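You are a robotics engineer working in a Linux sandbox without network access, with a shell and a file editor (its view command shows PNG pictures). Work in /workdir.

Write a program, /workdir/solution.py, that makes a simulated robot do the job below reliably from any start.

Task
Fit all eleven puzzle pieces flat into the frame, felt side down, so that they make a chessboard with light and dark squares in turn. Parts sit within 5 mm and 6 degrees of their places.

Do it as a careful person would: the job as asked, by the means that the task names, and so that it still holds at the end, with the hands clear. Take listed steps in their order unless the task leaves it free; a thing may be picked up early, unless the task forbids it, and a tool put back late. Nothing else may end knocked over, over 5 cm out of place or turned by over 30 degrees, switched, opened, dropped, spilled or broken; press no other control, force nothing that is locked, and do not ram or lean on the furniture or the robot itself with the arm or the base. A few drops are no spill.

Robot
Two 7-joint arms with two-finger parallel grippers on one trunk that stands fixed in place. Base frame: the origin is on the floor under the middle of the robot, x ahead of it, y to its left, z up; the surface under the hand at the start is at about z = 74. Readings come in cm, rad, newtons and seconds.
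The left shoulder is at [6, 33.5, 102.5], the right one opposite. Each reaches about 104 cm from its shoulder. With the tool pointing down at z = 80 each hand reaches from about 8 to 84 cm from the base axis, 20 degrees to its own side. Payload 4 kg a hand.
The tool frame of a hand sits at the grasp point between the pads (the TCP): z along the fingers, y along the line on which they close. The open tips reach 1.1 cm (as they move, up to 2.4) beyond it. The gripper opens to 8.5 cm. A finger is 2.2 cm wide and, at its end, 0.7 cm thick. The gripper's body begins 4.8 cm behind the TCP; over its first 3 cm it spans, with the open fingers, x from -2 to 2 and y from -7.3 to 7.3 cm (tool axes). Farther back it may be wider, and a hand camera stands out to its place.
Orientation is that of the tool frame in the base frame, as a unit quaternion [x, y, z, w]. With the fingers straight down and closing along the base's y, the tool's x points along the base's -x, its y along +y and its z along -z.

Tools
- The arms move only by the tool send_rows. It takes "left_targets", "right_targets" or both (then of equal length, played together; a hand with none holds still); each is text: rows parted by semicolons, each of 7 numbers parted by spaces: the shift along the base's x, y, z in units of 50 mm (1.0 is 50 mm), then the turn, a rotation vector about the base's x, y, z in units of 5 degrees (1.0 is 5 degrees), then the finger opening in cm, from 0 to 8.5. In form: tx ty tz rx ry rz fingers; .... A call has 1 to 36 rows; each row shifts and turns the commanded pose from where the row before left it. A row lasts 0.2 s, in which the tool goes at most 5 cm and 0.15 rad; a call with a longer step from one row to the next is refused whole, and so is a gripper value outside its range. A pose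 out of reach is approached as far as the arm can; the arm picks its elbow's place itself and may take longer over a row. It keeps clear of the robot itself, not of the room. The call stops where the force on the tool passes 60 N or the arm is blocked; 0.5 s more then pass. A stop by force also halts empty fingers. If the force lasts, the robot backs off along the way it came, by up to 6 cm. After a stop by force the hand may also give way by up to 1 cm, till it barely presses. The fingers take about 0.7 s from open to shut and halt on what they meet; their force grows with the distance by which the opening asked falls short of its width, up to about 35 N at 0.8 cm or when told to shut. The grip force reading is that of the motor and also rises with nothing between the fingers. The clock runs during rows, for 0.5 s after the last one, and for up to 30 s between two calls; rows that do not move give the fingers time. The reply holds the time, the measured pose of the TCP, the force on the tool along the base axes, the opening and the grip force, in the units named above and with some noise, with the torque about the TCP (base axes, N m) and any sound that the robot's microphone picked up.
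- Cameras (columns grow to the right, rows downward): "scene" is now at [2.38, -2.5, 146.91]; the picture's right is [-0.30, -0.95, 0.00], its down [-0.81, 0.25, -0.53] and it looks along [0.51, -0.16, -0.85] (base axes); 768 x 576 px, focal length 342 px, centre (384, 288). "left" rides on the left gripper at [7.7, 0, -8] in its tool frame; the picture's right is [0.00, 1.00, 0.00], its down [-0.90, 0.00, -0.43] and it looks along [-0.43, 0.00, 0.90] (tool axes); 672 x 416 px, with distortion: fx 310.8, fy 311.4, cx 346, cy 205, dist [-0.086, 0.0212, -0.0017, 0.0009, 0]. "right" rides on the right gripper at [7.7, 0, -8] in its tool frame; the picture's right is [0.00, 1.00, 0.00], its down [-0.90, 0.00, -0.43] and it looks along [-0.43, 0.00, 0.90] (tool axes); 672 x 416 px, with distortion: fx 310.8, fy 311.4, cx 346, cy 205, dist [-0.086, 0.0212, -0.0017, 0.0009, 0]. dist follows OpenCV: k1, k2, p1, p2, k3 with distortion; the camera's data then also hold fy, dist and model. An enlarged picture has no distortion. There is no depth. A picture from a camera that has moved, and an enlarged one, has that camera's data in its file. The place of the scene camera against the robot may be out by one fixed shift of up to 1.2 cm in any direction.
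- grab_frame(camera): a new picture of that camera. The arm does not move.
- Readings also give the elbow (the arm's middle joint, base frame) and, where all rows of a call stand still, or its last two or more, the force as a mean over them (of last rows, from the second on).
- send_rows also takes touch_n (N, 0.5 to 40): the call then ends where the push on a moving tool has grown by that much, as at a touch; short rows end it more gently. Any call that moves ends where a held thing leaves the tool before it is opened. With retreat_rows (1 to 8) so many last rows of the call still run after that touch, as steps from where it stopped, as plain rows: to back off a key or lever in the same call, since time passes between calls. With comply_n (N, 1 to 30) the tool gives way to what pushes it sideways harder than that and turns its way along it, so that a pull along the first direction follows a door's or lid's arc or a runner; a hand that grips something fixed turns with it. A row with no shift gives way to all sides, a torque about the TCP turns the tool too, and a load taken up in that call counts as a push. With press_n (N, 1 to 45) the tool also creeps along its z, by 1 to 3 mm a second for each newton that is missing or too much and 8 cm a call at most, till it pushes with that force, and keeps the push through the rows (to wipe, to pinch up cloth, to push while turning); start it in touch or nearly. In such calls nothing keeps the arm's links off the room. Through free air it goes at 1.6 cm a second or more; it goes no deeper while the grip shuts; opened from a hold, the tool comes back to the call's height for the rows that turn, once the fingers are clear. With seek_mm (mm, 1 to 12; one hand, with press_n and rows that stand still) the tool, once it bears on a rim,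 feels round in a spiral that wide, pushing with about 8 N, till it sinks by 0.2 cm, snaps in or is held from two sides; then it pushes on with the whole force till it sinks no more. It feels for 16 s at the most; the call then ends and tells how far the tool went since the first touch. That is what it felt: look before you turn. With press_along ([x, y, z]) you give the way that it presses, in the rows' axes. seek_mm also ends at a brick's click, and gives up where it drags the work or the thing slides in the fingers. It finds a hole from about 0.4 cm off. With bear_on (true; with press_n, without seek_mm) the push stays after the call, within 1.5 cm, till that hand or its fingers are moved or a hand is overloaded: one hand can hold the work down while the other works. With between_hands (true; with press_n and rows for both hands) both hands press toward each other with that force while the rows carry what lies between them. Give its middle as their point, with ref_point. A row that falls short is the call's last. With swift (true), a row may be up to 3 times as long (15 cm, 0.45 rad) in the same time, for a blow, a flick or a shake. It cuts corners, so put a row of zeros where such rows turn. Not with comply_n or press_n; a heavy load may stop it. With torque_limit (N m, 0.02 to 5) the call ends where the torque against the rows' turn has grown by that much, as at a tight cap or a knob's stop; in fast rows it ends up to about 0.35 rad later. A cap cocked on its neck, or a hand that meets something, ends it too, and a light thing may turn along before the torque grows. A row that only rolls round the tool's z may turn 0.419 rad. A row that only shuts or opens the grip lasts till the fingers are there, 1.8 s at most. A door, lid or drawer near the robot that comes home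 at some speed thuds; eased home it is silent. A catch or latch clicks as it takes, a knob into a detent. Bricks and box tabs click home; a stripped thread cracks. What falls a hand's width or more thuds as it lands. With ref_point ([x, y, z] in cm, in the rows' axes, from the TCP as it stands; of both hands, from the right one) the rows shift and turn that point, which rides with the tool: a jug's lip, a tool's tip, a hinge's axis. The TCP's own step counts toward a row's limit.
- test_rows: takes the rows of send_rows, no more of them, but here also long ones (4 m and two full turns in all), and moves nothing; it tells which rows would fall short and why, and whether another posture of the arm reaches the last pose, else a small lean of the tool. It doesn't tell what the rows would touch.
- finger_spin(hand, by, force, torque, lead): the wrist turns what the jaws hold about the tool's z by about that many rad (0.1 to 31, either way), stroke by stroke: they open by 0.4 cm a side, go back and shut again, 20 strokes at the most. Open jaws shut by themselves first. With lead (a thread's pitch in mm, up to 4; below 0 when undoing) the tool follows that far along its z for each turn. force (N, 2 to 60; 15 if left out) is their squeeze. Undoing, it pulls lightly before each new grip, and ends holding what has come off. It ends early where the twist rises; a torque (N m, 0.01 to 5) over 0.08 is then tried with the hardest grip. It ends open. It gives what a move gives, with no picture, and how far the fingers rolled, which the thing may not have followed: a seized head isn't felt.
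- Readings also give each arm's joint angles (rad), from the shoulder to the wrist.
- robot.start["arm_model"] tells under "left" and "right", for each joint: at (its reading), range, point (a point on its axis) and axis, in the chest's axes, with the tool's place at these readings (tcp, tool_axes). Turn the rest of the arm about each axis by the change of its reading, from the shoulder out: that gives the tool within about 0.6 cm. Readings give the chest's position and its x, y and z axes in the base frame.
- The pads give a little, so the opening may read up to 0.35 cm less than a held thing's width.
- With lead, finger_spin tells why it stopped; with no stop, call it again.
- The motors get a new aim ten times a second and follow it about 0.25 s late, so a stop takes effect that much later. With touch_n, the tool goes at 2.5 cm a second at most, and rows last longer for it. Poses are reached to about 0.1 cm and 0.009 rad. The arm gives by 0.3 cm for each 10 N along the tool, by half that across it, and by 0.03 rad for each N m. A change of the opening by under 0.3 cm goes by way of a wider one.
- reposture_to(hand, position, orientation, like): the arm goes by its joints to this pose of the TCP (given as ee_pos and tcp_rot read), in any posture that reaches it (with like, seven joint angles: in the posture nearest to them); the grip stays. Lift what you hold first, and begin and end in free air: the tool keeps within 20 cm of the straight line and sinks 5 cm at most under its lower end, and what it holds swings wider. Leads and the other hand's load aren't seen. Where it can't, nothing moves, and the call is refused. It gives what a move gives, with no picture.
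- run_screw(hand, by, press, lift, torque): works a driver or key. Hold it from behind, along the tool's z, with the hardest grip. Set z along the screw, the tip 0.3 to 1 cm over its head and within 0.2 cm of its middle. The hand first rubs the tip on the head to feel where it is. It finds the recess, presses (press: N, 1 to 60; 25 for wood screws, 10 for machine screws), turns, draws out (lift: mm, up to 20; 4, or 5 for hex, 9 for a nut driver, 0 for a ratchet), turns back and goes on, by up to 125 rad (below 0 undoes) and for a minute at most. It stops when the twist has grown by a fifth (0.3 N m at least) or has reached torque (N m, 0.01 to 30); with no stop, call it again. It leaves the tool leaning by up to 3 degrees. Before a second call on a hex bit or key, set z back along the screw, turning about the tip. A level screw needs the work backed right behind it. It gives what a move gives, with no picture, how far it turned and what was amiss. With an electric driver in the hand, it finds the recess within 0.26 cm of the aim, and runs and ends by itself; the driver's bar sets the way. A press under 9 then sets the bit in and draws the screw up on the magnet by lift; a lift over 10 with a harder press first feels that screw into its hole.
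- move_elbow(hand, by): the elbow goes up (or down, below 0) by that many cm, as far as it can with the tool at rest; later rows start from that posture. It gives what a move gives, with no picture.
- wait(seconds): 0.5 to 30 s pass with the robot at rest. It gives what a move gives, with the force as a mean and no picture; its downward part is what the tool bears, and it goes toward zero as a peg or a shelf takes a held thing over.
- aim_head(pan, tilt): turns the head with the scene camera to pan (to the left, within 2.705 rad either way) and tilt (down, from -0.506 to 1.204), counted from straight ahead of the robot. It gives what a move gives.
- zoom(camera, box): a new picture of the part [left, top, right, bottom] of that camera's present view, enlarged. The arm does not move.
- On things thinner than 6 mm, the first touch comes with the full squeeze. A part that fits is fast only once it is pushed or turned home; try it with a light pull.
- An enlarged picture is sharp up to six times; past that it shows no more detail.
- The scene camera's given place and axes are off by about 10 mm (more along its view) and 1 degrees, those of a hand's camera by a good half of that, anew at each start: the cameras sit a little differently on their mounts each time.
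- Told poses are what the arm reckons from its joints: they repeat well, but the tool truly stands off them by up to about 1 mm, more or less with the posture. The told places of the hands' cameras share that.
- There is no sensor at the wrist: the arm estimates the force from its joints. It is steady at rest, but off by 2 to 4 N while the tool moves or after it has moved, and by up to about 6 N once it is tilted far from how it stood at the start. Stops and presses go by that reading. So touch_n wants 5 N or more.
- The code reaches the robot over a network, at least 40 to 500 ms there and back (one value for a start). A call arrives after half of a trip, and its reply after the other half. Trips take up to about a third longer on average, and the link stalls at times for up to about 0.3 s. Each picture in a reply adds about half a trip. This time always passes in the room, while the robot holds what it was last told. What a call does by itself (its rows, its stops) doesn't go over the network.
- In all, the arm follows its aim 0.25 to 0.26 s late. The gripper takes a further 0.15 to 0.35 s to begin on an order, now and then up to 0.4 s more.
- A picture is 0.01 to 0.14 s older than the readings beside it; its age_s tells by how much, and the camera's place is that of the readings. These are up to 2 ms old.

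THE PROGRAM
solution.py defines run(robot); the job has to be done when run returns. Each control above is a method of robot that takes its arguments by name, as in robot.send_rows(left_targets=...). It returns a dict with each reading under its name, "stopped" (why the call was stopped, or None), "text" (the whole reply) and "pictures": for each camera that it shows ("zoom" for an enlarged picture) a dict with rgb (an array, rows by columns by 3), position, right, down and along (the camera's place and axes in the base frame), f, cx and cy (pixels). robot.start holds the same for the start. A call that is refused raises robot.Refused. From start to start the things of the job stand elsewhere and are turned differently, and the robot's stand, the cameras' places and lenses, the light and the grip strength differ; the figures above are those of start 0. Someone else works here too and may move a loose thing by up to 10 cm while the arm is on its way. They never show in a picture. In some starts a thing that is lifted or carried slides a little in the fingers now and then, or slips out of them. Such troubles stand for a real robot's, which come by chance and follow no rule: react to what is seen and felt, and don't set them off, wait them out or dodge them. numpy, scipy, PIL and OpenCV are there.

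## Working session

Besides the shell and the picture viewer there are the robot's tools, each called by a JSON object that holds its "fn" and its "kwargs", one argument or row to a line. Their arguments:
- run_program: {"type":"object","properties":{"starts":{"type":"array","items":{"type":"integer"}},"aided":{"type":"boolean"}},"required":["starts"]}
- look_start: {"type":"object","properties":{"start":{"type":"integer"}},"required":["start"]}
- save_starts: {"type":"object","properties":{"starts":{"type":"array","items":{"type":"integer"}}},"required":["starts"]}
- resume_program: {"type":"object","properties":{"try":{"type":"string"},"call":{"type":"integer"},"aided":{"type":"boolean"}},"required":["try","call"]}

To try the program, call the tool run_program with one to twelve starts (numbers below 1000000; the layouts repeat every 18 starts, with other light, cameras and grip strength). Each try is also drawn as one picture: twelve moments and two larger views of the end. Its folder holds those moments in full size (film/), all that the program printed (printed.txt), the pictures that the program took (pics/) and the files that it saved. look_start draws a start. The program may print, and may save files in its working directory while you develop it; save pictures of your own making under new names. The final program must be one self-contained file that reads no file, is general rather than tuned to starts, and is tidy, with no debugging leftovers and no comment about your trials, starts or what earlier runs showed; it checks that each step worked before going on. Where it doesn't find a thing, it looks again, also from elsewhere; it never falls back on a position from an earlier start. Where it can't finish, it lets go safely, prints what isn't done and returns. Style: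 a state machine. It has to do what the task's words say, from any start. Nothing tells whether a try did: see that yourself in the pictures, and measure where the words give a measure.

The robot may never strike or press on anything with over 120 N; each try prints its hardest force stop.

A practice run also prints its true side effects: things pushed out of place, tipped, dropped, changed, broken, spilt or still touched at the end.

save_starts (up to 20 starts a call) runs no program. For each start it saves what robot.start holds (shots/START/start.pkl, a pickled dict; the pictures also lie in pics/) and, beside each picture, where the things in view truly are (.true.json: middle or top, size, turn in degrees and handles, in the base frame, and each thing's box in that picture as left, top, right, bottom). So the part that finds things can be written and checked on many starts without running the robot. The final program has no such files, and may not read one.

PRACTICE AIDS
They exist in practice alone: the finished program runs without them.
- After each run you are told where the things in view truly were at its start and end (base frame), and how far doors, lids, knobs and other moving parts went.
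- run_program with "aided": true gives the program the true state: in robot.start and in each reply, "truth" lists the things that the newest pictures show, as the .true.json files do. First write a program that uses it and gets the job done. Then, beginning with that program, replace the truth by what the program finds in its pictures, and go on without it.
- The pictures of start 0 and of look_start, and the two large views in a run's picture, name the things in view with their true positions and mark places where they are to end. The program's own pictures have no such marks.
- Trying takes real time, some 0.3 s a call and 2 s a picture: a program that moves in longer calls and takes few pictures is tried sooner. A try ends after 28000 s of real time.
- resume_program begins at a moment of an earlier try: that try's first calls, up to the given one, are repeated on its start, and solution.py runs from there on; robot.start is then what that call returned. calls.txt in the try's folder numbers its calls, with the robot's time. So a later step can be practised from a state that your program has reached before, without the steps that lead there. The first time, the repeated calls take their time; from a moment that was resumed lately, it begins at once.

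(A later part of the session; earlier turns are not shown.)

```bash
cd /workdir && sed -n 326,345p src/a_geometry.py; sed -n 1,8p src/b_vision.py; cat src/c_arm.py src/d_world.py
```

```text
        def residuals(moves):
            return np.r_[np.maximum(wanted - gaps + closing @ moves, 0) ** 2 / PLAY, 0.1 * stiff * moves]

        moves = least_squares(residuals, np.zeros(3 * len(free))).x if rows else np.zeros(3)
        x, y, turn = moves.reshape(-1, 3)[free.index(index)]
        slot = self.slots[index]
        narrowest = (gaps - closing @ moves).min() if rows else wanted
        return flat_pose(slot[0, 3] + x, slot[1, 3] + y, SEAT, yaw_of(slot) + turn), narrowest

    def intruder(self, index, seated):
        """The seated piece that reaches farthest into a piece's place."""
        rows = [k for k, joint in enumerate(self.joints) if index in joint[:2]]
        return max(seated, key=lambda k: np.max(self.closing[rows, k] @ self.offset(k, seated[k])))


# ----------------------------------------------------------------------------------- vision

Fit = namedtuple("Fit", "pose support spread marks")
Marks = namedtuple("Marks", "points kinds pixels normals")

# How far a fit may stray from its first guess: x, y, z and the turns about them.
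NEARBY = np.array([0.1, 0.1, 0.005, 0.02 * DEG, 0.02 * DEG, 1.5 * DEG])
FLAT = np.array([2, 2, 0.005, 0.02 * DEG, 0.02 * DEG, 20 * DEG])
# ------------------------------------------------------------------------------------- arms

NO_WAY = 100.0                      # the cost of what cannot be done
ROWS_PER_CALL = 36


def glide(start, goal, turn=0.0, swing=0.0, count=25):
    """Poses from start to goal that go round the vertical by turn.

    With swing 0 the TCP goes straight, with swing 1 the wrist does.
    """
    shares = np.linspace(0, 1, count)[:, None]
    rest = Rotation.from_rotvec(-turn * UP) * Rotation.from_matrix(goal[:3, :3] @ start[:3, :3].T)
    turns = Rotation.from_rotvec(shares * turn * UP) * Rotation.from_rotvec(shares * rest.as_rotvec())
    axes, straight = turns.as_matrix() @ start[:3, :3], start + shares[..., None] * (goal - start)
    return make_pose(axes, straight[:, :3, 3] + swing * WRIST * (axes[:, :, 2] - straight[:, :3, 2]) * (1, 1, 0))


def paced(path, step):
    """Poses along a path, at most a step and a like turn apart, and closer at both ends."""
    rotations, positions = Rotation.from_matrix(path[:, :3, :3]), path[:, :3, 3]
    efforts = np.maximum(np.linalg.norm(np.diff(positions, axis=0), axis=1) / step,
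                         (rotations[1:] * rotations[:-1].inv()).magnitude() / min(step / 4, 0.13))
    marks = np.r_[0, np.cumsum(efforts + 1e-6)]
    speeds = np.r_[0.4, np.ones(int(marks[-1] + 0.2)), 0.4]
    at = np.minimum(np.r_[0, np.cumsum(speeds)] / speeds.sum() * marks[-1], marks[-1])
    return make_pose(Slerp(marks, rotations)(at).as_matrix(),
                     np.column_stack([np.interp(at, marks, values) for values in positions.T]))


def viewpoint(point, distance, yaw, lean):
    """The tool pose in which the hand's camera looks at a point."""
    axes = tool_axes(yaw, lean)
    return make_pose(axes, point - axes @ (CAMERA_AT + distance * CAMERA_ALONG))


class Arm:
    """One arm: what it reaches, how it moves and what its camera sees."""

    def __init__(self, robot, side):
        self.robot, self.side = robot, side
        sign = 1 if side == "left" else -1
        self.shoulder = np.array(robot.start["chest position"]) + (6, 33.5 * sign, 0)
        self.rest = make_pose(tool_axes(26 * DEG * sign, 0), (40, 50 * sign, TABLE_Z + 34))
        self.mount, self.calibrated, self.opening = np.eye(4), False, WIDE_OPEN
        self.read(robot.start)

    def read(self, reply):
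        self.tool = make_pose(Rotation.from_quat(reply[f"{self.side}_tcp_rot"]).as_matrix(), reply[f"{self.side}_ee_pos"])
        self.width, self.stopped = reply[f"{self.side}_grip_width"], reply["stopped"]

    def posture(self, tools):
        """The wrist's distance from the shoulder, its bend and its roll, with the elbow up."""
        way = tools[..., :3, 3] - WRIST * tools[..., :3, 2] - self.shoulder
        distance, ahead = np.linalg.norm(way, axis=-1), unit(way)
        cosine = np.clip((distance ** 2 + FOREARM ** 2 - UPPER_ARM ** 2) / (2 * distance * FOREARM), -1, 1)[..., None]
        forearm = cosine * ahead - np.sqrt(1 - cosine ** 2) * unit(UP - ahead * ahead[..., 2:])
        x, y, z = np.einsum("...i,...ij->j...", forearm, tools[..., :3, :3])
        return distance, np.arccos(np.clip(z, -1, 1)), np.arctan2(y, x)

    def strain(self, tools):
        """How near the arm comes to its limits in each pose; NO_WAY and more beyond them."""
        distance, bend, roll = self.posture(tools)
        nearness = np.array([(distance - 66) / 6, (34 - distance) / 7, (bend - 1.7) / 0.2,
                             (0.75 - bend) / 0.35, (abs(roll) - 2.3) / 0.5])
        return np.sum(1.5 * np.clip(nearness, 0, 2) ** 2 + NO_WAY * (nearness > 1), axis=0)

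    def rows(self, path):
        shifts = np.diff(path[:, :3, 3], axis=0) / 5
        turns = Rotation.from_matrix(path[1:, :3, :3] @ np.swapaxes(path[:-1, :3, :3], 1, 2)).as_rotvec() / (5 * DEG)
        return [" ".join(f"{value:.5f}" for value in (*shift, *turn, self.opening)) for shift, turn in zip(shifts, turns)]

    def reaches(self, path):
        """Whether the robot itself finds a path from the present pose in reach."""
        rows = ";".join(self.rows(np.array([self.tool, *path])))
        return "fall short" not in self.robot.test_rows(**{f"{self.side}_targets": rows})["text"]

    def send(self, rows, **options):
        for first in range(0, len(rows), ROWS_PER_CALL):
            text = ";".join(rows[first:first + ROWS_PER_CALL])
            self.read(self.robot.send_rows(**{f"{self.side}_targets": text}, **options))
            if self.stopped:
                return False
        return True

    def follow(self, path, step=4.0, **options):
        """Go along the poses and come to rest; tells whether the whole way was made."""
        poses = paced(np.array([self.tool, *path]), step)
        done = self.send(self.rows(np.array([*poses, poses[-1]])), **options)
        return done and mismatch(self.tool, poses[-1])[0] < 0.6

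    def move(self, goal, step=2.5):
        return self.follow([goal], step)

    def feel(self, goal, force=6.0, step=0.15):
        """Creep toward a pose; tells whether it was reached without a touch."""
        return self.follow([goal], step, touch_n=force)

    def settle(self, goal):
        """Go to a nearby pose as exactly as the arm can."""
        for _ in range(3):
            distance, angle = mismatch(self.tool, goal)
            if distance + 3 * angle < 0.035:
                break
            if not self.move(goal, 1.0):
                return False
        return True

    def lift(self, height):
        """Go straight up, and on where the way ends because a thing has left the fingers."""
        goal = raised(self.tool, height)
        return self.move(goal, 1.5) or "left the tool" in str(self.stopped) and self.move(goal, 1.5)

    def set_fingers(self, opening):
        self.opening = float(np.clip(opening, 0, WIDE_OPEN))
        self.send(self.rows(np.array([self.tool] * 2)))

    def squeezes(self):
        return self.width > self.opening + 0.35

    def holds(self, grip):
        return self.squeezes() and abs(self.width + 0.1 - grip.width) < 0.5

    def straighten(self):
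        """Go to the resting pose by the joints, with the elbow up."""
        self.read(self.robot.reposture_to(hand=self.side, position=self.rest[:3, 3].tolist(),
                                          orientation=Rotation.from_matrix(self.rest[:3, :3]).as_quat().tolist(),
                                          like=[-0.45, 0.25, 0.0, 1.5, 0.0, 1.4, 0.0]))

    def look(self):
        height, width = self.robot.start["pictures"][self.side]["rgb"].shape[:2]
        picture = self.robot.zoom(camera=self.side, box=[0, 0, width, height])["pictures"]["zoom"]
        # The edges of a held piece show right up to the pads.
        return View(picture, self.mount, [hand_boxes(self.tool, self.width + 0.6 * self.squeezes())])


# -------------------------------------------------------------------------------- the table

FRAME_EDGES = frame_edges()
FRAME_BOX = np.array([[(-FRAME_OUT, -FRAME_OUT, 0), (FRAME_OUT, FRAME_OUT, RIM)]])
MAP_STEP, MAP_MIDDLE, MAP_COUNT = 0.25, np.array([55.0, -8.0]), 290
TALL = 60.0


def box_corners(box, margin=0.0):
    return np.array(list(product(*zip(box[0] - margin, box[1] + margin))))


def map_index(points):
    """Column and row of the maps under each point."""
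    return np.clip(np.rint((points[..., :2] - MAP_MIDDLE) / MAP_STEP) + MAP_COUNT, 0, 2 * MAP_COUNT).astype(np.int32)


def map_values(image, points):
    index = map_index(points)
    return image[index[..., 1], index[..., 0]]


def widened(image, margin):
    size = 2 * int(round(margin / MAP_STEP)) + 1
    return cv2.dilate(image, cv2.getStructuringElement(cv2.MORPH_ELLIPSE, (size, size)))


class World:
    """What is known of the table: the frame, the pieces and whatever else stands there."""

    def __init__(self):
        self.puzzle = Puzzle()
        self.shapes = self.puzzle.shapes
        self.table, self.frame = TABLE_Z, None
        self.loose = {}                 # poses in the base frame
        self.seated = {}                # poses in the puzzle frame
        self.clutter = np.zeros((2 * MAP_COUNT + 1,) * 2, np.float32)
        self.table_top = self.clutter > 0

    def poses(self):
        return {**self.loose, **{index: self.frame @ pose for index, pose in self.seated.items()}}

    def solids(self, without=None):
        return [(pose, self.shapes[index].boxes) for index, pose in self.poses().items() if index != without]

    def missing(self):
        return [index for index in range(len(self.shapes)) if index not in self.poses()]

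    def over_frame(self, point, margin=0.0):
        return abs(place(np.linalg.inv(self.frame), point[None])[0, :2]).max() < FRAME_OUT + margin

    # Room to move.

    def map_clutter(self, view):
        """Heights of unknown things, from their outlines in a picture of the head camera."""
        grid = square_grid(MAP_MIDDLE, self.table, MAP_COUNT, MAP_STEP)
        known = view.table.astype(np.uint8)
        for pose, boxes in [(self.frame, FRAME_BOX), *self.solids()]:
            for box in boxes:
                cv2.fillConvexPoly(known, cv2.convexHull(view.project(place(pose, box_corners(box, 0.9))).astype(np.int32)), 1)
        known = cv2.morphologyEx(known, cv2.MORPH_CLOSE, np.ones((5, 5), np.uint8))
        self.table_top = view.sample(table_outline(view), grid) > 0.5
        standing = distance_transform_edt(self.table_top) * MAP_STEP > 1.5
        self.clutter[:] = 0
        heights = (0, 1, 2, 3, 4, 5, 6, 8, 10, 14, 20, TALL)
        for low, high in zip(heights, heights[1:]):
            standing &= view.sample(known, grid + low * UP) < 0.5
            self.clutter[standing] = high
        points = grid[self.table_top][:, :2].astype(np.float32)
        yaw = wrap(cv2.minAreaRect(points)[2] * DEG, 90 * DEG)
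        ahead = np.array([np.cos(yaw), np.sin(yaw)])
        self.clutter[grid[..., :2] @ ahead > (points @ ahead).max()] = TALL        # a wall may stand behind the table

    def relief(self, without=None):
        """A map of heights over the table."""
        relief = np.zeros_like(self.clutter)
        for half, height in ((FRAME_OUT, RIM), (FRAME_IN, FLOOR)):
            corners = place(self.frame, half * np.array([(1, 1, 0), (-1, 1, 0), (-1, -1, 0), (1, -1, 0)]))
            cv2.fillConvexPoly(relief, map_index(corners), height)
        cubes = [place(pose, box_corners(box)) for pose, boxes in self.solids(without) for box in boxes]
        for corners in sorted(cubes, key=lambda corners: corners[:, 2].max()):
            cv2.fillConvexPoly(relief, cv2.convexHull(map_index(corners)), corners[:, 2].max() - self.table)
        return np.maximum(relief, self.clutter)

    def room(self, relief, points):
        """The least height of each set of points over the relief."""
        return np.min(points[..., 2] - self.table - map_values(relief, points), axis=-1)

    def free_spots(self, without):
        """Places on the table with room for a piece and the fingers round it, and how much room."""
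        taken = (self.relief(without) > 0) | widened((~self.table_top).astype(np.uint8), 3.0).astype(bool)
        room = distance_transform_edt(~taken)[::12, ::12] * MAP_STEP
        spots = square_grid(MAP_MIDDLE, self.table + THICK, MAP_COUNT, MAP_STEP)[::12, ::12]
        return spots[room > 6], room[room > 6]

    # Measuring.

    def find_frame(self, view, middle, radius, solids=()):
        """Search a view for the frame, and keep the quarter turn that is nearest to the known one."""
        score, guess = match_frame(view, middle, self.table, radius, solids)
        fit = fit_pose(view, guess, FRAME_EDGES, FLAT, (1.0, 0.5, 0.3), solids)
        if score < 0.3 or fit.support < 0.3:
            return False
        known = 0.0 if self.frame is None else yaw_of(self.frame)
        self.frame = flat_pose(*fit.pose[:2, 3], self.table, known + wrap(yaw_of(fit.pose) - known, 90 * DEG))
        return True

    def see_board(self, view, solids=()):
        """Measure the frame and the pieces in it; gives the frame's pose as this view has it."""
        solids = [*solids, *((pose, self.shapes[index].boxes) for index, pose in self.loose.items())]
        rim = FRAME_EDGES[~hidden(place(self.frame, FRAME_EDGES[:, :3]), view.eye, self.solids())]
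        pieces = [moved_edges(pose, self.shapes[index].light_edges) for index, pose in self.seated.items()]
        whole = fit_pose(view, self.frame, np.concatenate([rim, *pieces]), ON_TABLE, (0.7, 0.3, 0.1), solids)
        frame = fit_pose(view, whole.pose, rim, NEARBY, (0.2, 0.1), solids)
        if min(whole.support, frame.support) < 0.5:
            return None
        for index, pose in self.seated.items():
            fit = fit_pose(view, frame.pose @ pose, self.shapes[index].light_edges, NEARBY, solids=solids)
            if fit.support > 0.6:
                self.seated[index] = flattened(between(frame.pose, fit.pose), SEAT)
        self.frame = flattened(frame.pose, self.table)
        return frame.pose

    def see_piece(self, view, index, guess, freedom, solids=()):
        """The pose of a piece near a guess, or None where the picture does not bear it out."""
        shape = self.shapes[index]
        fit = fit_pose(view, guess, shape.light_edges, freedom, (0.7, 0.4, 0.2, 0.1), solids)
        return fit if fit.support > 0.6 and len(fit.marks.points) >= 18 else None

    def explained(self, view, without):
        """How well the other pieces, lying where they are known to, account for each pixel of a view."""
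        cubes = [(place(pose, box_corners(box)), light) for index, pose in self.poses().items() if index != without
                 for box, light in zip(self.shapes[index].boxes, self.shapes[index].light)]
        colours = np.zeros(view.light.shape, np.uint8)
        for corners, light in sorted(cubes, key=lambda cube: -np.linalg.norm(cube[0].mean(0) - view.eye)):
            pixels = view.project(corners)
            if abs(pixels).max() < 3000:
                cv2.fillConvexPoly(colours, cv2.convexHull(pixels.astype(np.int32)), 1 + int(light))
        return ramp(np.choose(colours, (0, view.dark, view.light)), 0.5, 1)

    def find_on_table(self, view, index, point, radius, freedom=FLAT):
        """Search a view for a piece that lies flat on the table."""
        shape, plane = self.shapes[index], flat_pose(*point[:2], self.table + THICK)
        score, guess = match_shapes(view, [shape], plane, radius, self.explained(view, index))[0]
        fit = fit_pose(view, guess, shape.edges, freedom, (0.6, 0.3, 0.1))
        return fit if score > 0.65 * len(shape.cells) and fit.support > 0.7 else None

    def find_anyhow(self, view, index, point, radius):
        """Search a view for a piece that may lie on other things or lean on them."""
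        shape, explained = self.shapes[index], self.explained(view, index)
        flat = self.find_on_table(view, index, point, radius)
        if flat and self.room(widened(self.relief(index), 0.25), place(flat.pose, shape.corners)) > -0.3:
            return flat.pose
        level = flat_pose(*point[:2], self.table + SEAT + THICK / 2)
        middle = match_shapes(view, [shape], level, radius, explained)[0][1][:3, 3]
        down = (middle - view.eye) / (view.eye[2] - middle[2])
        fits = [flat]
        for depth, slope, way in [*product((-0.9, 0.9), [0], [0]), *product((-0.4, 0.7), (20, 38), range(0, 360, 45))]:
            turn = slope * DEG * np.array([np.cos(way * DEG), np.sin(way * DEG), 0])
            guess = match_shapes(view, [shape], twist(np.r_[middle + depth * down, turn]), 3.0, explained)[0][1]
            fits.append(self.see_piece(view, index, guess, ANY_WAY))
        fits = [fit for fit in fits if fit and not self.overlaps(index, fit.pose)]
        if not fits:
            return None
        best = max(fits, key=lambda fit: (fit.support + 0.1 * (fit is flat)) * np.sum(fit.marks.kinds != DARK_SIDE))
        return best.pose

    def overlaps(self, index, pose):
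        """Whether a pose would put a piece inside something else."""
        middles = place(pose, self.shapes[index].tops - THICK / 2 * UP)
        return self.room(self.relief(index) * (self.clutter == 0), middles) < 0

    def sort_pieces(self, sightings):
        """Tell which piece lies at which spot on the table, given each spot with a view of it."""
        self.loose = {index: pose for index, pose in self.loose.items() if self.over_frame(pose[:3, 3], 2.0)}
        wanted = self.missing()
        if not wanted or not sightings:
            return
        shapes = [self.shapes[index] for index in wanted]
        matches = [match_shapes(view, shapes, flat_pose(*spot), 3.0) for spot, view in sightings]
        scores = np.array([[score for score, _ in row] for row in matches])
        for row, column in zip(*linear_sum_assignment(-scores)):
            fit = fit_pose(sightings[row][1], matches[row][column][1], shapes[column].edges, FLAT)
            if scores[row, column] > 0.65 * len(shapes[column].cells) and fit.support > 0.55:
                self.loose[wanted[column]] = flattened(fit.pose, self.table + THICK)

    def rise(self, index, pose):
        """How far the highest square of a piece stands over the finished board, for a pose in the frame."""
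        return place(pose, self.shapes[index].tops)[:, 2].max() - SEAT

    def over_place(self, index, pose, reach=0.35, turn=4 * DEG):
        x, y, yaw = self.puzzle.offset(index, pose)
        return np.hypot(x, y) < reach and abs(yaw) < turn

    def nearly_home(self, index):
        """Whether a loose piece lies flat beside its place, or stands just proud of it."""
        pose = between(self.frame, self.loose[index])
        rise = self.rise(index, pose)
        return rise < 0.45 and self.over_place(index, pose, 1.2, 15 * DEG) or rise < 1.4 and self.over_place(index, pose)

    def on_table(self, pose):
        return abs(pose[2, 3] - self.table - THICK) < 0.15 and slope_of(pose) < 2 * DEG

    def forget(self, index):
        self.loose.pop(index, None)
        self.seated.pop(index, None)

    def file(self, index, pose):
        """Enter a piece as seated or as loose, given its pose in the frame."""
        self.forget(index)
        if self.over_place(index, pose) and self.rise(index, pose) < 0.45:
            self.seated[index] = flattened(pose, SEAT)
        else:
            self.loose[index] = self.frame @ pose
```

```bash
cd /workdir && cat src/e_plan.py
```

```text
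# ---------------------------------------------------------------------------------- planning

Move = namedtuple("Move", "index arm number grip spot")     # without a spot, the piece goes into the frame

OPEN_BY, RELEASE_BY = 1.6, 0.8      # how much wider than the piece the fingers stand before and after a grip
HOVER = 4.5                         # over the grip, for the last look
CARRY = SEAT + THICK + 0.9          # top of a carried piece over the table
TIP_ROOM = 0.12                     # between the fingertips and what lies in the frame
NEW_GRIP = 4.0                      # the cost of setting a piece down to grip it anew
CALIBRATION_VIEWS = ((22, 0, 0), (15, -75, 18), (15, 0, -14), (15, 0, 7), (15, 75, 0))    # distance, yaw, lean


def roomy_hand(grip):
    return hand_points(grip.width, grip.width + OPEN_BY)


class Planner:
    """Chooses the next piece, its arm and its grip, and the ways of the hands."""

    def __init__(self, world, arms):
        self.world, self.arms, self.puzzle = world, arms, world.puzzle
        self.failures = Counter()       # by piece, arm and grip
        self.tried_for_calibration = set()
        self.hands = [np.array([place(grip.tool, roomy_hand(grip)) for grip in shape.grips], np.float32)
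                      for shape in world.shapes]
        self.rests = [self._rests(index) for index in range(len(world.shapes))]
        self.fitting = [self._fitting(index) for index in range(len(world.shapes))]

    def _rests(self, index):
        """For each grip, how far short of its seat the piece stays for fingers over each other piece and the rim."""
        shape, count = self.world.shapes[index], len(self.world.shapes)
        owners = np.full((16, 16), count)
        for (column, row), owner in self.puzzle.owner.items():
            owners[column + 4, row + 4] = owner
        tops = np.r_[np.full(count, SEAT), RIM]
        rests = np.zeros((len(shape.grips), count + 1), np.float32)
        for rest, grip in zip(rests, shape.grips):
            points = place(self.puzzle.slots[index] @ grip.tool,
                           np.concatenate([finger_points(grip.width + extra) for extra in (0, RELEASE_BY)]))
            points = (points[points[:, 2] < SEAT + TIP_ROOM, None] + list(product((-0.2, 0.2), (-0.2, 0.2), (0,)))).reshape(-1, 3)
            under = owners[tuple(square_of(points).T + 4)]
            np.maximum.at(rest, under, tops[under] + TIP_ROOM - points[:, 2])
        rests[:, index] = 0
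        return rests

    def _fitting(self, index):
        """The cost of fitting a piece in with each grip, for each set of pieces that lie in the frame."""
        drops = self.rests[index][None, :, -1]
        for rest in self.rests[index].T[:-1]:
            drops = np.concatenate([drops, np.maximum(drops, rest)])
        sets = np.arange(len(drops))
        closed = np.array([(self.puzzle.WALL in near) | (sets & sum(1 << k for k in near if k >= 0) > 0)
                           for near in (self.puzzle.neighbours(index, side) for side in SIDES)], np.float32)
        walls = closed[:2] + closed[2:]
        company = (0.7 * (walls == 2) + 0.5 * (walls == 0)).sum(0)
        open_sides = 4 - closed.sum(0)
        return (company[:, None] + drops * (3 + open_sides[:, None]) + 25 * np.maximum(drops - 1, 0)).astype(np.float32)

    def drop(self, move):
        return self.rests[move.index][move.number, [*self.world.seated, -1]].max()

    def grip_costs(self, index, arm):
        grips = self.world.shapes[index].grips
        return np.array([grip.cost + 3 * self.failures[index, arm.side, tuple(grip.tool[:3, 0].round(1))] for grip in grips])

    def note_failure(self, move):
        self.failures[move.index, move.arm.side, tuple(move.grip.tool[:3, 0].round(1))] += 1

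    def pick_costs(self, index):
        """For each arm, the cost of each grip on a piece where it lies."""
        world, pose = self.world, self.world.loose[index]
        relief, points = world.relief(index), place(pose, self.hands[index])
        crowding = (NO_WAY * (world.room(widened(relief, 0.25), points) < 0.1)
                    + 2.0 * (world.room(widened(relief, 1.25), points) < 0.1))
        crowding += NO_WAY * (world.room(relief, place(pose, world.shapes[index].tops)) < -0.6)      # it lies under another
        tools = pose @ world.shapes[index].tools
        return {arm: crowding + self.grip_costs(index, arm) + np.maximum(arm.strain(tools), arm.strain(raised(tools, HOVER)))
                for arm in self.arms}

    def place_costs(self, index, frame):
        """For each arm, the cost of reaching a piece's place in the frame with each grip."""
        tools = frame @ self.puzzle.slots[index] @ self.world.shapes[index].tools
        return {arm: np.maximum(arm.strain(tools), arm.strain(raised(tools, HOVER))) for arm in self.arms}

    def order(self, costs):
        """For each piece, the least cost of the whole rest of the job if it comes next."""
        least = {index: (self.fitting[index] + np.float32(cost)).min(1).tolist() for index, cost in costs.items()}
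        done = sum(1 << index for index in self.world.seated)
        rest = {}

        def total(present, index):
            after = present | 1 << index
            if after not in rest:
                rest[after] = min((total(after, other) for other in least if not after >> other & 1), default=0.0)
            return least[index][present] + rest[after]

        return {index: total(done, index) for index in least}

    def options(self, frame, picks):
        """The cost of each piece's grips for each arm, taken at once or after a new grip, and the best order."""
        direct, later = {}, {}
        for index, pick in picks.items():
            reach = self.place_costs(index, frame)
            first = NEW_GRIP + min(cost.min() for cost in pick.values())
            direct[index] = np.array([pick[arm] + reach[arm] for arm in self.arms])
            later[index] = np.array([first + self.grip_costs(index, arm) + reach[arm] for arm in self.arms])
        return direct, later, self.order({index: np.minimum(direct[index], later[index]).min(0) for index in picks})

    def choose_turn(self):
        """Turn the board in the frame to the quarter that is easiest to build."""
        picks = {index: self.pick_costs(index) for index in self.world.loose}
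        frames = [self.world.frame @ flat_pose(0, 0, 0, k * 90 * DEG) for k in range(4)]
        self.world.frame = min(frames, key=lambda frame: min(self.options(frame, picks)[2].values()))

    def moves(self, among, favourite=None):
        """The moves that could come next for some of the pieces, the best first."""
        world = self.world
        picks = {index: self.pick_costs(index) for index in world.loose}
        direct, later, totals = self.options(world.frame, picks)
        done = sum(1 << index for index in world.seated)
        for index in sorted(among, key=lambda index: totals[index] - 1.0 * (index == favourite)):
            at_once, anew = direct[index] + self.fitting[index][done], later[index] + self.fitting[index][done]
            side, number = np.unravel_index(at_once.argmin(), at_once.shape)
            staged = self.stage(index, picks[index], anew) if anew.min() < at_once.min() else None
            if staged:
                yield staged
            if at_once.min() < NO_WAY:
                yield Move(index, self.arms[side], number, world.shapes[index].grips[number], None)

    def spots(self, index, near):
        """Poses on the free parts of the table, and the cost of each for a piece that comes from nearby."""
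        spots, room = self.world.free_spots(index)
        yaws = Rotation.from_rotvec(np.outer(np.arange(0, 360, 20) * DEG, UP)).as_matrix()
        costs = 2 * (1 - ramp(room, 6, 10)) + 0.03 * np.linalg.norm(spots - near[:3, 3], axis=1)
        return make_pose(np.tile(yaws, (len(spots), 1, 1)), np.repeat(spots, len(yaws), axis=0)), np.repeat(costs, len(yaws))

    def nearest_spot(self, move, pose):
        """Where to put a held piece that cannot go into the frame."""
        poses, costs = self.spots(move.index, pose)
        costs = costs + move.arm.strain(poses @ move.grip.tool) + abs(wrap(yaw_of(poses) - yaw_of(pose)))
        return poses[costs.argmin()] if len(poses) else flattened(pose, self.world.table + THICK)

    def stage(self, index, picks, finals):
        """The move to a free spot from which the best final grip can be taken."""
        shape = self.world.shapes[index]
        side, final = np.unravel_index(finals.argmin(), finals.shape)
        poses, costs = self.spots(index, self.world.loose[index])
        if finals.min() >= NO_WAY or not len(poses):
            return None
        costs = costs + 2 * self.arms[side].strain(poses @ shape.tools[final])
        best = NO_WAY, None
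        for arm in self.arms:
            for number in np.argsort(picks[arm])[:40:3]:
                totals = picks[arm][number] + costs + arm.strain(poses @ shape.tools[number])
                if totals.min() < best[0]:
                    best = totals.min(), Move(index, arm, number, shape.grips[number], poses[totals.argmin()])
        return best[1]

    def route(self, arm, start, goal, points, without=None):
        """The easiest way for a hand, and the points that ride with it, over everything on the table."""
        relief = widened(self.world.relief(without), 1.5)
        best = NO_WAY, None
        for way_round, swing in product((0, -1, 1), (0, 0.5, 1)):
            turn = wrap(yaw_of(goal) - yaw_of(start)) + 2 * np.pi * way_round
            path = glide(start, goal, turn, swing)
            lift = max(0.7 - self.world.room(relief, place(path, points)).min(), 0)
            path = raised(path, lift)
            cost = (arm.strain(path[1:]).max() + NO_WAY * (abs(np.diff(arm.posture(path)[2])).max() > 1.5 or lift > 25)
                    + 0.5 * lift + 0.3 * abs(turn) + 0.5 * swing)
            if without is not None:
                cost += 5 * (1 - map_values(self.world.table_top, path[:, :3, 3]).min())
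            if cost < best[0]:
                best = cost, path
        return best[1]

    def easiest(self, tools, costs):
        """The arm and the number of the tool pose, out of several, that are least trouble."""
        totals = np.array([costs + arm.strain(tools) + 0.2 * abs(wrap(yaw_of(tools) - yaw_of(arm.tool)))
                           + 0.02 * np.linalg.norm(tools[:, :3, 3] - arm.tool[:3, 3], axis=1) for arm in self.arms])
        side, number = np.unravel_index(totals.argmin(), totals.shape)
        return self.arms[side], number

    def blocked(self, tools, points, margin=1.5):
        return NO_WAY * (self.world.room(widened(self.world.relief(), margin), place(tools, points)) < 1)

    def best_view(self, point, distance, avoid=None):
        """How to look straight down on a point, with another heading than a given tool pose."""
        tools = np.array([viewpoint(point, distance, yaw * DEG, lean * DEG)
                          for yaw, lean in product(range(0, 360, 30), (25, 12, 0, 37))])
        costs = self.blocked(tools, hand_points(WIDE_OPEN)) + 2 * abs(tools[:, 2, 0] - np.sin(25 * DEG))
        if avoid is not None:
            costs += 4 * (abs(wrap(yaw_of(tools) - yaw_of(avoid))) < 70 * DEG)
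        arm, number = self.easiest(tools, costs)
        return arm, tools[number]

    def best_touch(self, index, pose):
        """The arm, tool pose and opening that put the corners of the fingertips on two high squares of a piece."""
        tops = place(pose, self.world.shapes[index].tops)
        tools, openings, costs = [], [], []
        for (first, second), lean in product(permutations(tops, 2), np.array([10, 20, 32]) * DEG):
            x, y, _ = second - first
            opening, top = np.hypot(x, y) - 0.7, max(first[2], second[2])
            if opening < 5.5:
                axes = tool_axes(np.arctan2(x, -y), lean)
                middle = np.r_[(first + second)[:2] / 2, top]
                tools.append(make_pose(axes, middle + axes @ (PAD, 0, -tip_reach(opening))))
                openings.append(opening)
                costs.append(2 * lean - 0.3 * opening - 3 * top + 0.5 * np.linalg.norm(middle - tops.mean(0)))
        arm, number = self.easiest(np.array(tools), costs + self.blocked(np.array(tools), body_points()))
        return arm, tools[number], openings[number]

    def nudged(self, index, pose):
        """Where to draw a piece: toward its place if it lies in the frame, else toward open table."""
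        world = self.world
        goal = world.frame @ self.puzzle.slots[index]
        if not world.over_frame(pose[:3, 3], -1.0):
            poses, costs = self.spots(index, pose)
            goal = flat_pose(*poses[costs.argmin(), :3, 3], yaw_of(pose)) if len(poses) else pose
        shift, turn = (goal[:3, 3] - pose[:3, 3]) * (1, 1, 0), wrap(yaw_of(goal) - yaw_of(pose))
        shift *= min(1, 2.0 / (np.linalg.norm(shift) + 1e-6))
        return flat_pose(*(pose[:3, 3] + shift), np.clip(turn, -20 * DEG, 20 * DEG)) @ flat_pose(*-pose[:3, 3]) @ pose

    def calibration_views(self, arm):
        """The piece that an arm can look at most easily from several sides, and the tool poses for it."""
        views, costs = {}, {}
        for index, pose in self.world.loose.items():
            x, y, _ = pose[:3, 3] - arm.shoulder
            views[index] = np.array([viewpoint(pose[:3, 3], distance, np.arctan2(y, x) + yaw * DEG, lean * DEG)
                                     for distance, yaw, lean in CALIBRATION_VIEWS])
            costs[index] = (np.max(arm.strain(views[index]) + self.blocked(views[index], hand_points(WIDE_OPEN), 3.0))
                            + 0.02 * abs(np.hypot(x, y) - 48) + 20 * (index in self.tried_for_calibration))
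        index = min(costs, key=costs.get)
        return index, views[index]
```

```bash
cd /workdir && cat src/f_job.py
```

```text
# ----------------------------------------------------------------------------- state machine

State = Enum("State", "START SURVEY CALIBRATE FIND_FRAME PLAN APPROACH GRASP CARRY ALIGN INSERT RELEASE SET_DOWN "
                      "VERIFY NUDGE SLIPPED SEARCH SWEEP INSPECT DONE")

HEAD_AIMS = ((-0.15, 0.98), (0.1, 0.9), (-0.45, 0.9))
ENTRY_TRIES = ((0, 0, 6), (0, 0, 10), (0.07, 0.07, 12), (-0.07, -0.07, 12), (0.07, -0.07, 12), (-0.07, 0.07, 12))
SLIDES = ((0, 0), (0.6, 0), (0.2, 12), (0.2, -12), (0.3, 25), (0.3, -25))      # drop and turn of a piece in the fingers
TOO_TIGHT = -0.08                   # a gap this far below nothing will not take a piece
LIMITS = {State.SURVEY: 14, State.CALIBRATE: 8, State.FIND_FRAME: 10, State.PLAN: 120, State.SEARCH: 25,
          State.CARRY: 60, State.NUDGE: 30, State.INSPECT: 8}


class GiveUp(Exception):
    """The job cannot be finished."""


class Job:
    """Each state is a method that does one step, checks it and names the next state."""

    def __init__(self, robot):
        self.robot = robot
        self.arms = [Arm(robot, "left"), Arm(robot, "right")]
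        self.world = World()
        self.planner = Planner(self.world, self.arms)
        self.visits = Counter()
        self.head_mount, self.anchors, self.surveyed = np.eye(4), [], None
        self.ready = False              # the cameras are calibrated and the board's turn is chosen
        self.move = self.arm = self.index = None
        self.held = None                # the pose of the held piece in the tool frame
        self.gripped = None             # the same, as of the grip or of the last slide
        self.board = None               # the frame's pose as the working hand last saw it
        self.last_seen = None           # the pose of the piece in work, while the world does not list it
        self.entries = 0
        self.swept, self.stuck, self.nudges = set(), set(), Counter()

    def run(self):
        state = State.START
        try:
            while state is not State.DONE:
                self.visits[state] += 1
                if self.visits[state] > LIMITS.get(state, np.inf):
                    raise GiveUp(f"too many tries at {state.name}")
                state = getattr(self, state.name.lower())()
            print("All eleven pieces lie in the frame.")
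        except (GiveUp, self.robot.Refused) as reason:
            left = [PATTERNS[index] for index in range(len(PATTERNS)) if index not in self.world.seated]
            print(f"Not finished ({reason}). Pieces not in the frame: {', '.join(left) or 'none, but not confirmed'}.")
        with suppress(self.robot.Refused, GiveUp):
            self.let_go()
            for arm in self.arms:
                self.park(arm)

    # Moving about.

    def go(self, arm, goal, points, step=4.0, without=None):
        """Take a hand to a pose over everything on the table."""
        path = self.planner.route(arm, arm.tool, goal, points, without)
        if path is None or not arm.reaches([*path, goal]):
            return False
        legs = [path[:1], path[1:], [goal]] if path[-1, 2, 3] > goal[2, 3] + 0.3 else [[*path[1:-1], goal]]
        return all(arm.follow(leg, step) for leg in legs)

    def park(self, arm):
        if mismatch(arm.tool, arm.rest)[0] < 2:
            return
        if not self.go(arm, arm.rest, hand_points(arm.opening)):
            arm.lift(max(self.world.table + 22 - arm.tool[2, 3], 0))
            arm.straighten()

    def travel(self, arm, goal, opening=WIDE_OPEN):
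        """Take an empty hand to a pose, with the other one out of the way."""
        for other in self.arms:
            if other is not arm:
                self.park(other)
        self.arm, arm.opening = arm, opening
        if self.go(arm, goal, hand_points(opening, arm.width)):
            return True
        self.park(arm)
        arm.straighten()
        return self.go(arm, goal, hand_points(opening))

    def look_down_on(self, point, distance, avoid=None):
        """A hand camera's view of a point, or None."""
        arm, tool = self.planner.best_view(point, distance, avoid)
        return arm.look() if self.travel(arm, tool) else None

    def load(self):
        """The points of the working hand and of the piece in it, in the tool frame."""
        return np.concatenate([hand_points(self.move.grip.width), place(self.held, self.world.shapes[self.index].corners)])

    def tool_for(self, pose):
        """The tool pose that brings the held piece to a pose."""
        return pose @ np.linalg.inv(self.held)

    def goal(self):
        """Where the piece in work is carried to."""
        end = self.world.frame @ self.world.puzzle.slots[self.index] if self.move.spot is None else self.move.spot
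        return flattened(end, self.world.table + CARRY)

    def see_held(self, view):
        """Measure how the piece sits in the fingers: as it was gripped, unless a slide explains the picture better."""
        tool, grip = self.arm.tool, self.move.grip
        pads = flattened(grip.tool @ flat_pose(0, 0, tip_reach(grip.width) - 0.5), -0.4)
        edges = moved_edges(np.linalg.inv(pads), self.world.shapes[self.index].light_edges)
        steady = fit_pose(view, tool @ self.gripped @ pads, edges, GRIPPED, (0.3, 0.15, 0.1))
        slid = max((fit_pose(view, tool @ self.held @ pads @ twist([0, 0, -drop, 0, turn * DEG, 0]), edges, SLIDING,
                             (0.5, 0.3, 0.15, 0.1)) for drop, turn in SLIDES),
                   key=lambda fit: fit.support * len(fit.marks.points))
        fit = slid if slid.support > steady.support + 0.08 else steady
        if fit.support < 0.6 or len(fit.marks.points) < 15:
            return False
        self.held = between(tool, fit.pose @ np.linalg.inv(pads))
        if fit is slid:
            self.gripped = self.held
        return True

    def let_go(self):
        """Lower what the hand holds until it rests on something, and open the fingers."""
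        if self.held is None:
            return
        arm = self.arm
        if arm.squeezes():
            lowest = place(arm.tool, self.load())[:, 2].min()
            arm.feel(raised(arm.tool, self.world.table - 0.3 - lowest), step=0.25)
        self.open_and_rise()

    def open_and_rise(self):
        arm = self.arm
        self.last_seen, self.held = arm.tool @ self.held, None
        arm.set_fingers(self.move.grip.width + RELEASE_BY)
        arm.lift(HOVER)

    def trouble(self):
        """The state that follows a step which failed with a piece in the hand."""
        if not self.arm.holds(self.move.grip):
            return State.SLIPPED
        self.planner.note_failure(self.move)
        if self.move.spot is not None:
            self.let_go()
            return State.SEARCH
        spot = self.planner.nearest_spot(self.move, self.arm.tool @ self.held)
        self.move = self.move._replace(spot=spot)
        return State.CARRY

    # Getting to know the table and the cameras.

    def start(self):
        for arm in self.arms:
            arm.straighten()
        return State.SURVEY

    def survey(self):
        """Find the frame, the loose pieces and the clutter with the head camera."""
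        world = self.world
        for arm in self.arms:
            self.park(arm)
        for pan, tilt in HEAD_AIMS:
            self.robot.aim_head(pan=pan, tilt=tilt)
            overview = View(self.robot.grab_frame(camera="scene")["pictures"]["scene"], self.head_mount)
            known = world.frame
            if not world.find_frame(overview, MAP_MIDDLE, 45):
                continue
            if self.anchors and mismatch(known, world.frame)[0] < 1.0 and mismatch(known, world.frame)[1] < 3 * DEG:
                world.frame = known
            spots = [spot for spot in light_spots(overview, world.table + THICK) if not world.over_frame(spot)]
            world.sort_pieces(self.close_ups(overview, spots))
            world.map_clutter(overview)
            if self.ready or not world.missing():
                break
        if world.frame is None or not (world.loose or self.ready):
            raise GiveUp("the frame and its pieces are not to be seen")
        if not self.anchors:
            self.surveyed = overview, world.frame, dict(world.loose)
            return State.CALIBRATE
        if not self.ready:
            self.planner.choose_turn()
            self.ready = True
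        return State.PLAN

    def close_ups(self, overview, spots):
        """Each spot with an enlarged picture that shows it whole."""
        views, sightings = [], []
        for spot in spots:
            area = spot + np.array(list(product((-5, 5), (-5, 5), (0,))))
            view = next((view for view in views if view.sees(area).all()), None)
            if view is None:
                picture = self.robot.zoom(camera="scene", box=box_round(overview, area, 4, 0.3))["pictures"]["zoom"]
                view = View(picture, self.head_mount)
                views.append(view)
            sightings.append((spot, view))
        return sightings

    def calibrate(self):
        """Look at one piece from several sides and touch it, for a camera's mount and the table's height."""
        world = self.world
        arm = next(arm for arm in self.arms if not arm.calibrated)
        index, tools = self.planner.calibration_views(arm)
        sightings, pose = [], world.loose[index]
        for tool in tools:
            view = arm.look() if self.travel(arm, tool) else None
            fit = view and world.find_on_table(view, index, pose[:3, 3], 5.0, LEVEL)
            if fit:
                sightings.append((view, fit))
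            elif not sightings:
                break
        if len(sightings) >= 4:
            _, pose, disagreement = solve_mount(sightings, world.table)
            top = self.touch(arm, pose, world.shapes[index]) if disagreement < 4 else None
            if top is not None:
                arm.mount, world.loose[index], _ = solve_mount(sightings, top - THICK)
                world.table = np.mean([top - THICK] + [world.table for other in self.arms if other.calibrated])
                arm.calibrated = True
                self.anchors.append((self.surveyed[2][index], world.loose[index]))
        self.planner.tried_for_calibration.add(index)
        return State.FIND_FRAME if all(arm.calibrated for arm in self.arms) else State.CALIBRATE

    def touch(self, arm, pose, shape):
        """The height of a piece's top, felt with the closed fingertips."""
        point = place(pose, shape.tops)[np.linalg.norm(shape.cells - shape.cells.mean(0), axis=1).argmin()]
        tool = make_pose(tool_axes(yaw_of(arm.tool), 0), point + tip_reach(0) * UP)
        if not self.travel(arm, raised(tool, HOVER), 0.0) or not arm.move(raised(tool, 1.5)):
            return None
        arm.feel(raised(tool, -1.3), step=0.1)
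        top = arm.tool[2, 3] - tip_reach(0) if arm.stopped else None
        arm.lift(HOVER)
        return top

    def find_frame(self):
        """Measure the frame with a hand camera, and correct the head camera by what the hands have measured."""
        world, tool = self.world, None
        for _ in range(3):
            view = self.look_down_on(world.frame[:3, 3], 27, tool)
            if view and world.find_frame(view, world.frame[:3, 3], 13) and world.see_board(view) is not None:
                self.anchors.append((self.surveyed[1], world.frame))
                break
            tool = self.arm.tool
        self.head_mount = solve_head_mount(self.surveyed[0], self.anchors)
        return State.SURVEY

    # Moving one piece.

    def plan(self):
        world = self.world
        unsought = [index for index in world.missing() if index not in self.swept]
        if unsought:
            self.index = unsought[0]
            return State.SWEEP
        if not world.loose:
            if world.missing():
                raise GiveUp("a piece is nowhere to be found")
            return State.INSPECT
        strays = [index for index, pose in world.loose.items() if not world.on_table(pose)]
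        for index in strays:
            if world.nearly_home(index) and self.nudges[index] < 2:
                self.index = index
                return State.NUDGE
        for group in filter(None, (strays, list(world.loose))):
            if self.choose_move(group):
                return self.make_room()
            self.index = min(group, key=self.nudges.__getitem__)
            if self.nudges[self.index] < 6:
                return State.NUDGE
        raise GiveUp("no grip serves for the pieces that are left")

    def choose_move(self, among):
        """Take up the best move for which there is a way to carry the piece."""
        for _ in range(30):
            self.move = next(self.planner.moves(among, self.index), None)
            if self.move is None:
                break
            self.index = self.move.index
            if self.carrying_way(self.world.loose[self.index]) is not None:
                return True
            self.planner.note_failure(self.move)
        return False

    def make_room(self):
        """Have a seated piece drawn back first if it stands in the way of the next one."""
        world = self.world
        _, gap = world.puzzle.best_pose(self.index, world.seated, alone=True)
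        if world.seated and gap < (PLAY / 2 if self.index in self.stuck else TOO_TIGHT):
            intruder = world.puzzle.intruder(self.index, world.seated)
            if self.nudges[intruder] < 3:
                self.index = intruder
                return State.NUDGE
        return State.APPROACH

    def carrying_way(self, pose):
        index, arm, _, grip, _ = self.move
        points = np.concatenate([hand_points(grip.width), place(np.linalg.inv(grip.tool), self.world.shapes[index].corners)])
        lifted = raised(pose, max(self.world.table + CARRY - pose[2, 3], 0))
        return self.planner.route(arm, lifted @ grip.tool, self.goal() @ grip.tool, points, index)

    def approach(self):
        """Hover over the piece, see that it is still there, and try the whole way out."""
        world, (index, arm, _, grip, _) = self.world, self.move
        expected = world.loose[index]
        if not self.travel(arm, raised(expected @ grip.tool, HOVER), grip.width + OPEN_BY):
            self.planner.note_failure(self.move)
            return State.PLAN
        view = arm.look()
        if world.on_table(expected):
            fit = world.find_on_table(view, index, expected[:3, 3], 3.0)
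        else:
            fit = world.see_piece(view, index, expected, ANY_WAY)
        if not fit:
            self.last_seen = world.loose.pop(index)
            return State.SEARCH
        world.loose[index] = fit.pose
        shift, turn = mismatch(expected, fit.pose)
        if shift > 1.0 or turn > 7 * DEG:
            return State.PLAN
        way = self.carrying_way(fit.pose)
        if way is None or not arm.reaches([fit.pose @ grip.tool, *way, raised(self.goal(), SEAT - CARRY) @ grip.tool]):
            self.planner.note_failure(self.move)
            return State.PLAN
        return State.GRASP

    def grasp(self):
        world, (index, arm, _, grip, _) = self.world, self.move
        tool = world.loose[index] @ grip.tool
        above = raised(tool, grip.depth + 0.4)
        down = arm.move(above) and arm.settle(above) and arm.feel(tool, step=0.2)
        self.held = self.gripped = np.linalg.inv(grip.tool)
        self.entries = 0
        pose = world.loose.pop(index)
        if down:
            arm.set_fingers(grip.width - 1.3)
        if not down or not arm.holds(grip):
            self.planner.note_failure(self.move)
            arm.set_fingers(grip.width + OPEN_BY)
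            arm.lift(HOVER)
            self.held, self.last_seen = None, pose
            return State.SEARCH
        arm.lift(max(world.table + CARRY - pose[2, 3], 1.0))
        return State.CARRY if arm.holds(grip) else State.SLIPPED

    def carry(self):
        arrived = self.go(self.arm, self.tool_for(self.goal()), self.load(), 2.5, self.index)
        if not arrived or not self.arm.holds(self.move.grip):
            return self.trouble()
        return State.ALIGN if self.move.spot is None else State.SET_DOWN

    def see_both(self):
        """Measure the held piece and the board in one picture; gives the piece's pose in the frame."""
        view = self.arm.look()
        if not self.see_held(view):
            return None
        piece = self.arm.tool @ self.held
        board = self.world.see_board(view, [(piece, self.world.shapes[self.index].boxes)])
        if board is None:
            return None
        self.board = board
        return between(board, piece)

    def align(self):
        """Bring the piece just over its place, level and with the widest gaps."""
        world, arm = self.world, self.arm
        corners = world.shapes[self.index].corners
        for _ in range(5):
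            pose = self.see_both()
            if pose is None:
                return self.refind_frame()
            entry, gap = world.puzzle.best_pose(self.index, world.seated, alone=True)
            if self.entries >= (2 if gap < TOO_TIGHT else len(ENTRY_TRIES)):
                self.stuck.add(self.index)
                break
            entry = flat_pose(*ENTRY_TRIES[self.entries][:2], THICK + 0.35) @ entry
            error = np.linalg.norm((place(entry, corners) - place(pose, corners))[:, :2], axis=1).max()
            if not arm.settle(self.tool_for(self.board @ entry)) or not arm.holds(self.move.grip):
                return self.trouble()
            if error < 0.2:
                return State.INSERT
        return self.trouble()

    def refind_frame(self):
        """Look for the frame from higher up, with the piece in the hand."""
        world, arm = self.world, self.arm
        known = world.frame
        if arm.holds(self.move.grip) and arm.lift(10) and arm.holds(self.move.grip):
            solids = [(arm.tool @ self.held, world.shapes[self.index].boxes)]
            if world.find_frame(arm.look(), known[:3, 3], 13, solids) and mismatch(known, world.frame)[0] > 0.3:
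                return State.CARRY
        self.move = self.move._replace(spot=None)
        return self.trouble()

    def insert(self):
        """Lower the piece between its neighbours as far as the fingers allow, and slide it home."""
        world, arm, drop = self.world, self.arm, self.planner.drop(self.move)
        start = arm.tool
        height = between(self.board, arm.tool @ self.held)[2, 3] - SEAT
        arm.feel(raised(start, max(drop, 0.15) - height), ENTRY_TRIES[self.entries][2])
        if not arm.holds(self.move.grip):
            return State.SLIPPED
        pose = self.see_both()
        if pose is None or world.rise(self.index, pose) > max(drop, 0.15) + 0.3:
            self.entries += 1
            arm.move(raised(start, 0.5), 1.0)
            return State.ALIGN if arm.holds(self.move.grip) else State.SLIPPED
        home = self.board @ world.puzzle.best_pose(self.index, world.seated)[0]
        if arm.feel(self.tool_for(raised(home, max(drop, 0.15))), step=0.1) and not drop:
            arm.feel(self.tool_for(raised(home, -0.05)), step=0.08)
        return State.RELEASE

    def release(self):
        self.open_and_rise()
        return State.VERIFY

    def set_down(self):
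        """Put the piece level on a free spot of the table."""
        arm = self.arm
        self.see_held(arm.look())
        arm.move(self.tool_for(raised(self.move.spot, THICK + 0.4)))
        self.let_go()
        if abs(self.last_seen[2, 3] - self.move.spot[2, 3]) > 0.4:
            return State.SEARCH
        self.world.loose[self.index] = flattened(self.last_seen, self.world.table + THICK)
        return State.PLAN

    def verify(self):
        """See that the piece lies flat in its place."""
        world, index = self.world, self.index
        view = self.arm.look()
        board = world.see_board(view, [(self.last_seen, world.shapes[index].boxes)])
        if board is None:
            return State.SEARCH
        guess = between(board, self.last_seen)
        fit = (world.see_piece(view, index, board @ flattened(guess, SEAT), RESTING)
               or world.see_piece(view, index, self.last_seen, ANY_WAY))
        if not fit:
            return State.SEARCH
        world.file(index, between(board, fit.pose))
        if index in world.seated:
            print(f"Piece {PATTERNS[index]} is in place, {len(world.seated)} of {len(PATTERNS)}.")
        return State.PLAN

    # Putting things right.

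    def nudge(self):
        """Bear down on a piece with both fingertips and draw it along, home or out of a tight spot."""
        world, index = self.world, self.index
        self.nudges[index] += 1
        pose = world.poses()[index]
        goal = self.planner.nudged(index, pose)
        arm, tool, opening = self.planner.best_touch(index, pose)
        if not self.travel(arm, raised(tool, HOVER), opening):
            return State.PLAN
        self.last_seen = pose
        if arm.move(raised(tool, 0.6)) and not arm.feel(raised(tool, -1.0)):
            arm.follow([goal @ between(pose, arm.tool)], 0.1, press_n=10, press_along=[0, 0, -1])
            self.last_seen = goal
        arm.lift(HOVER)
        world.forget(index)
        return State.VERIFY

    def slipped(self):
        print(f"Piece {PATTERNS[self.index]} slipped in the fingers or out of them.")
        self.let_go()
        return State.SEARCH

    def seek(self, point, radius, avoid=None):
        """Look down on a point for the piece in work."""
        world = self.world
        view = self.look_down_on(point, 23, avoid)
        if view is None:
            return False
        if world.over_frame(point, 8):
            world.see_board(view)
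        pose = world.find_anyhow(view, self.index, point, radius)
        if pose is not None:
            world.file(self.index, between(world.frame, pose))
        return pose is not None

    def search(self):
        """Look round where the piece was last seen, from two sides, and then all over the table."""
        point = np.r_[self.last_seen[:2, 3], self.world.table + THICK]
        if self.seek(point, 12) or self.seek(point, 12, self.arm.tool):
            return State.PLAN
        return State.SURVEY

    def sweep(self):
        """Go over the frame and the table with the hand cameras for a piece that the head camera does not show."""
        world = self.world
        grid = square_grid(MAP_MIDDLE, world.table + THICK, 2, 22).reshape(-1, 3)
        points = sorted(grid[map_values(world.table_top, grid)], key=lambda point: np.linalg.norm(point - world.frame[:3, 3]))
        if not any(self.seek(point, 13) for point in [world.frame[:3, 3] + SEAT * UP, *points]):
            self.swept.add(self.index)
        return State.PLAN

    def inspect(self):
        """Measure every piece of the finished board once more."""
        world = self.world
        view = self.look_down_on(world.frame[:3, 3] + SEAT * UP, 21)
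        if view is None or world.see_board(view) is None and not world.find_frame(view, world.frame[:3, 3], 13):
            return State.SURVEY
        board = world.see_board(view)
        for self.index, pose in list(world.seated.items()):
            fit = board is not None and world.see_piece(view, self.index, board @ pose, RESTING)
            if not fit:
                self.last_seen = world.frame @ world.seated.pop(self.index)
                return State.SEARCH
            world.file(self.index, between(board, fit.pose))
            if self.index not in world.seated:
                return State.PLAN
        return State.DONE


def run(robot):
    Job(robot).run()
```

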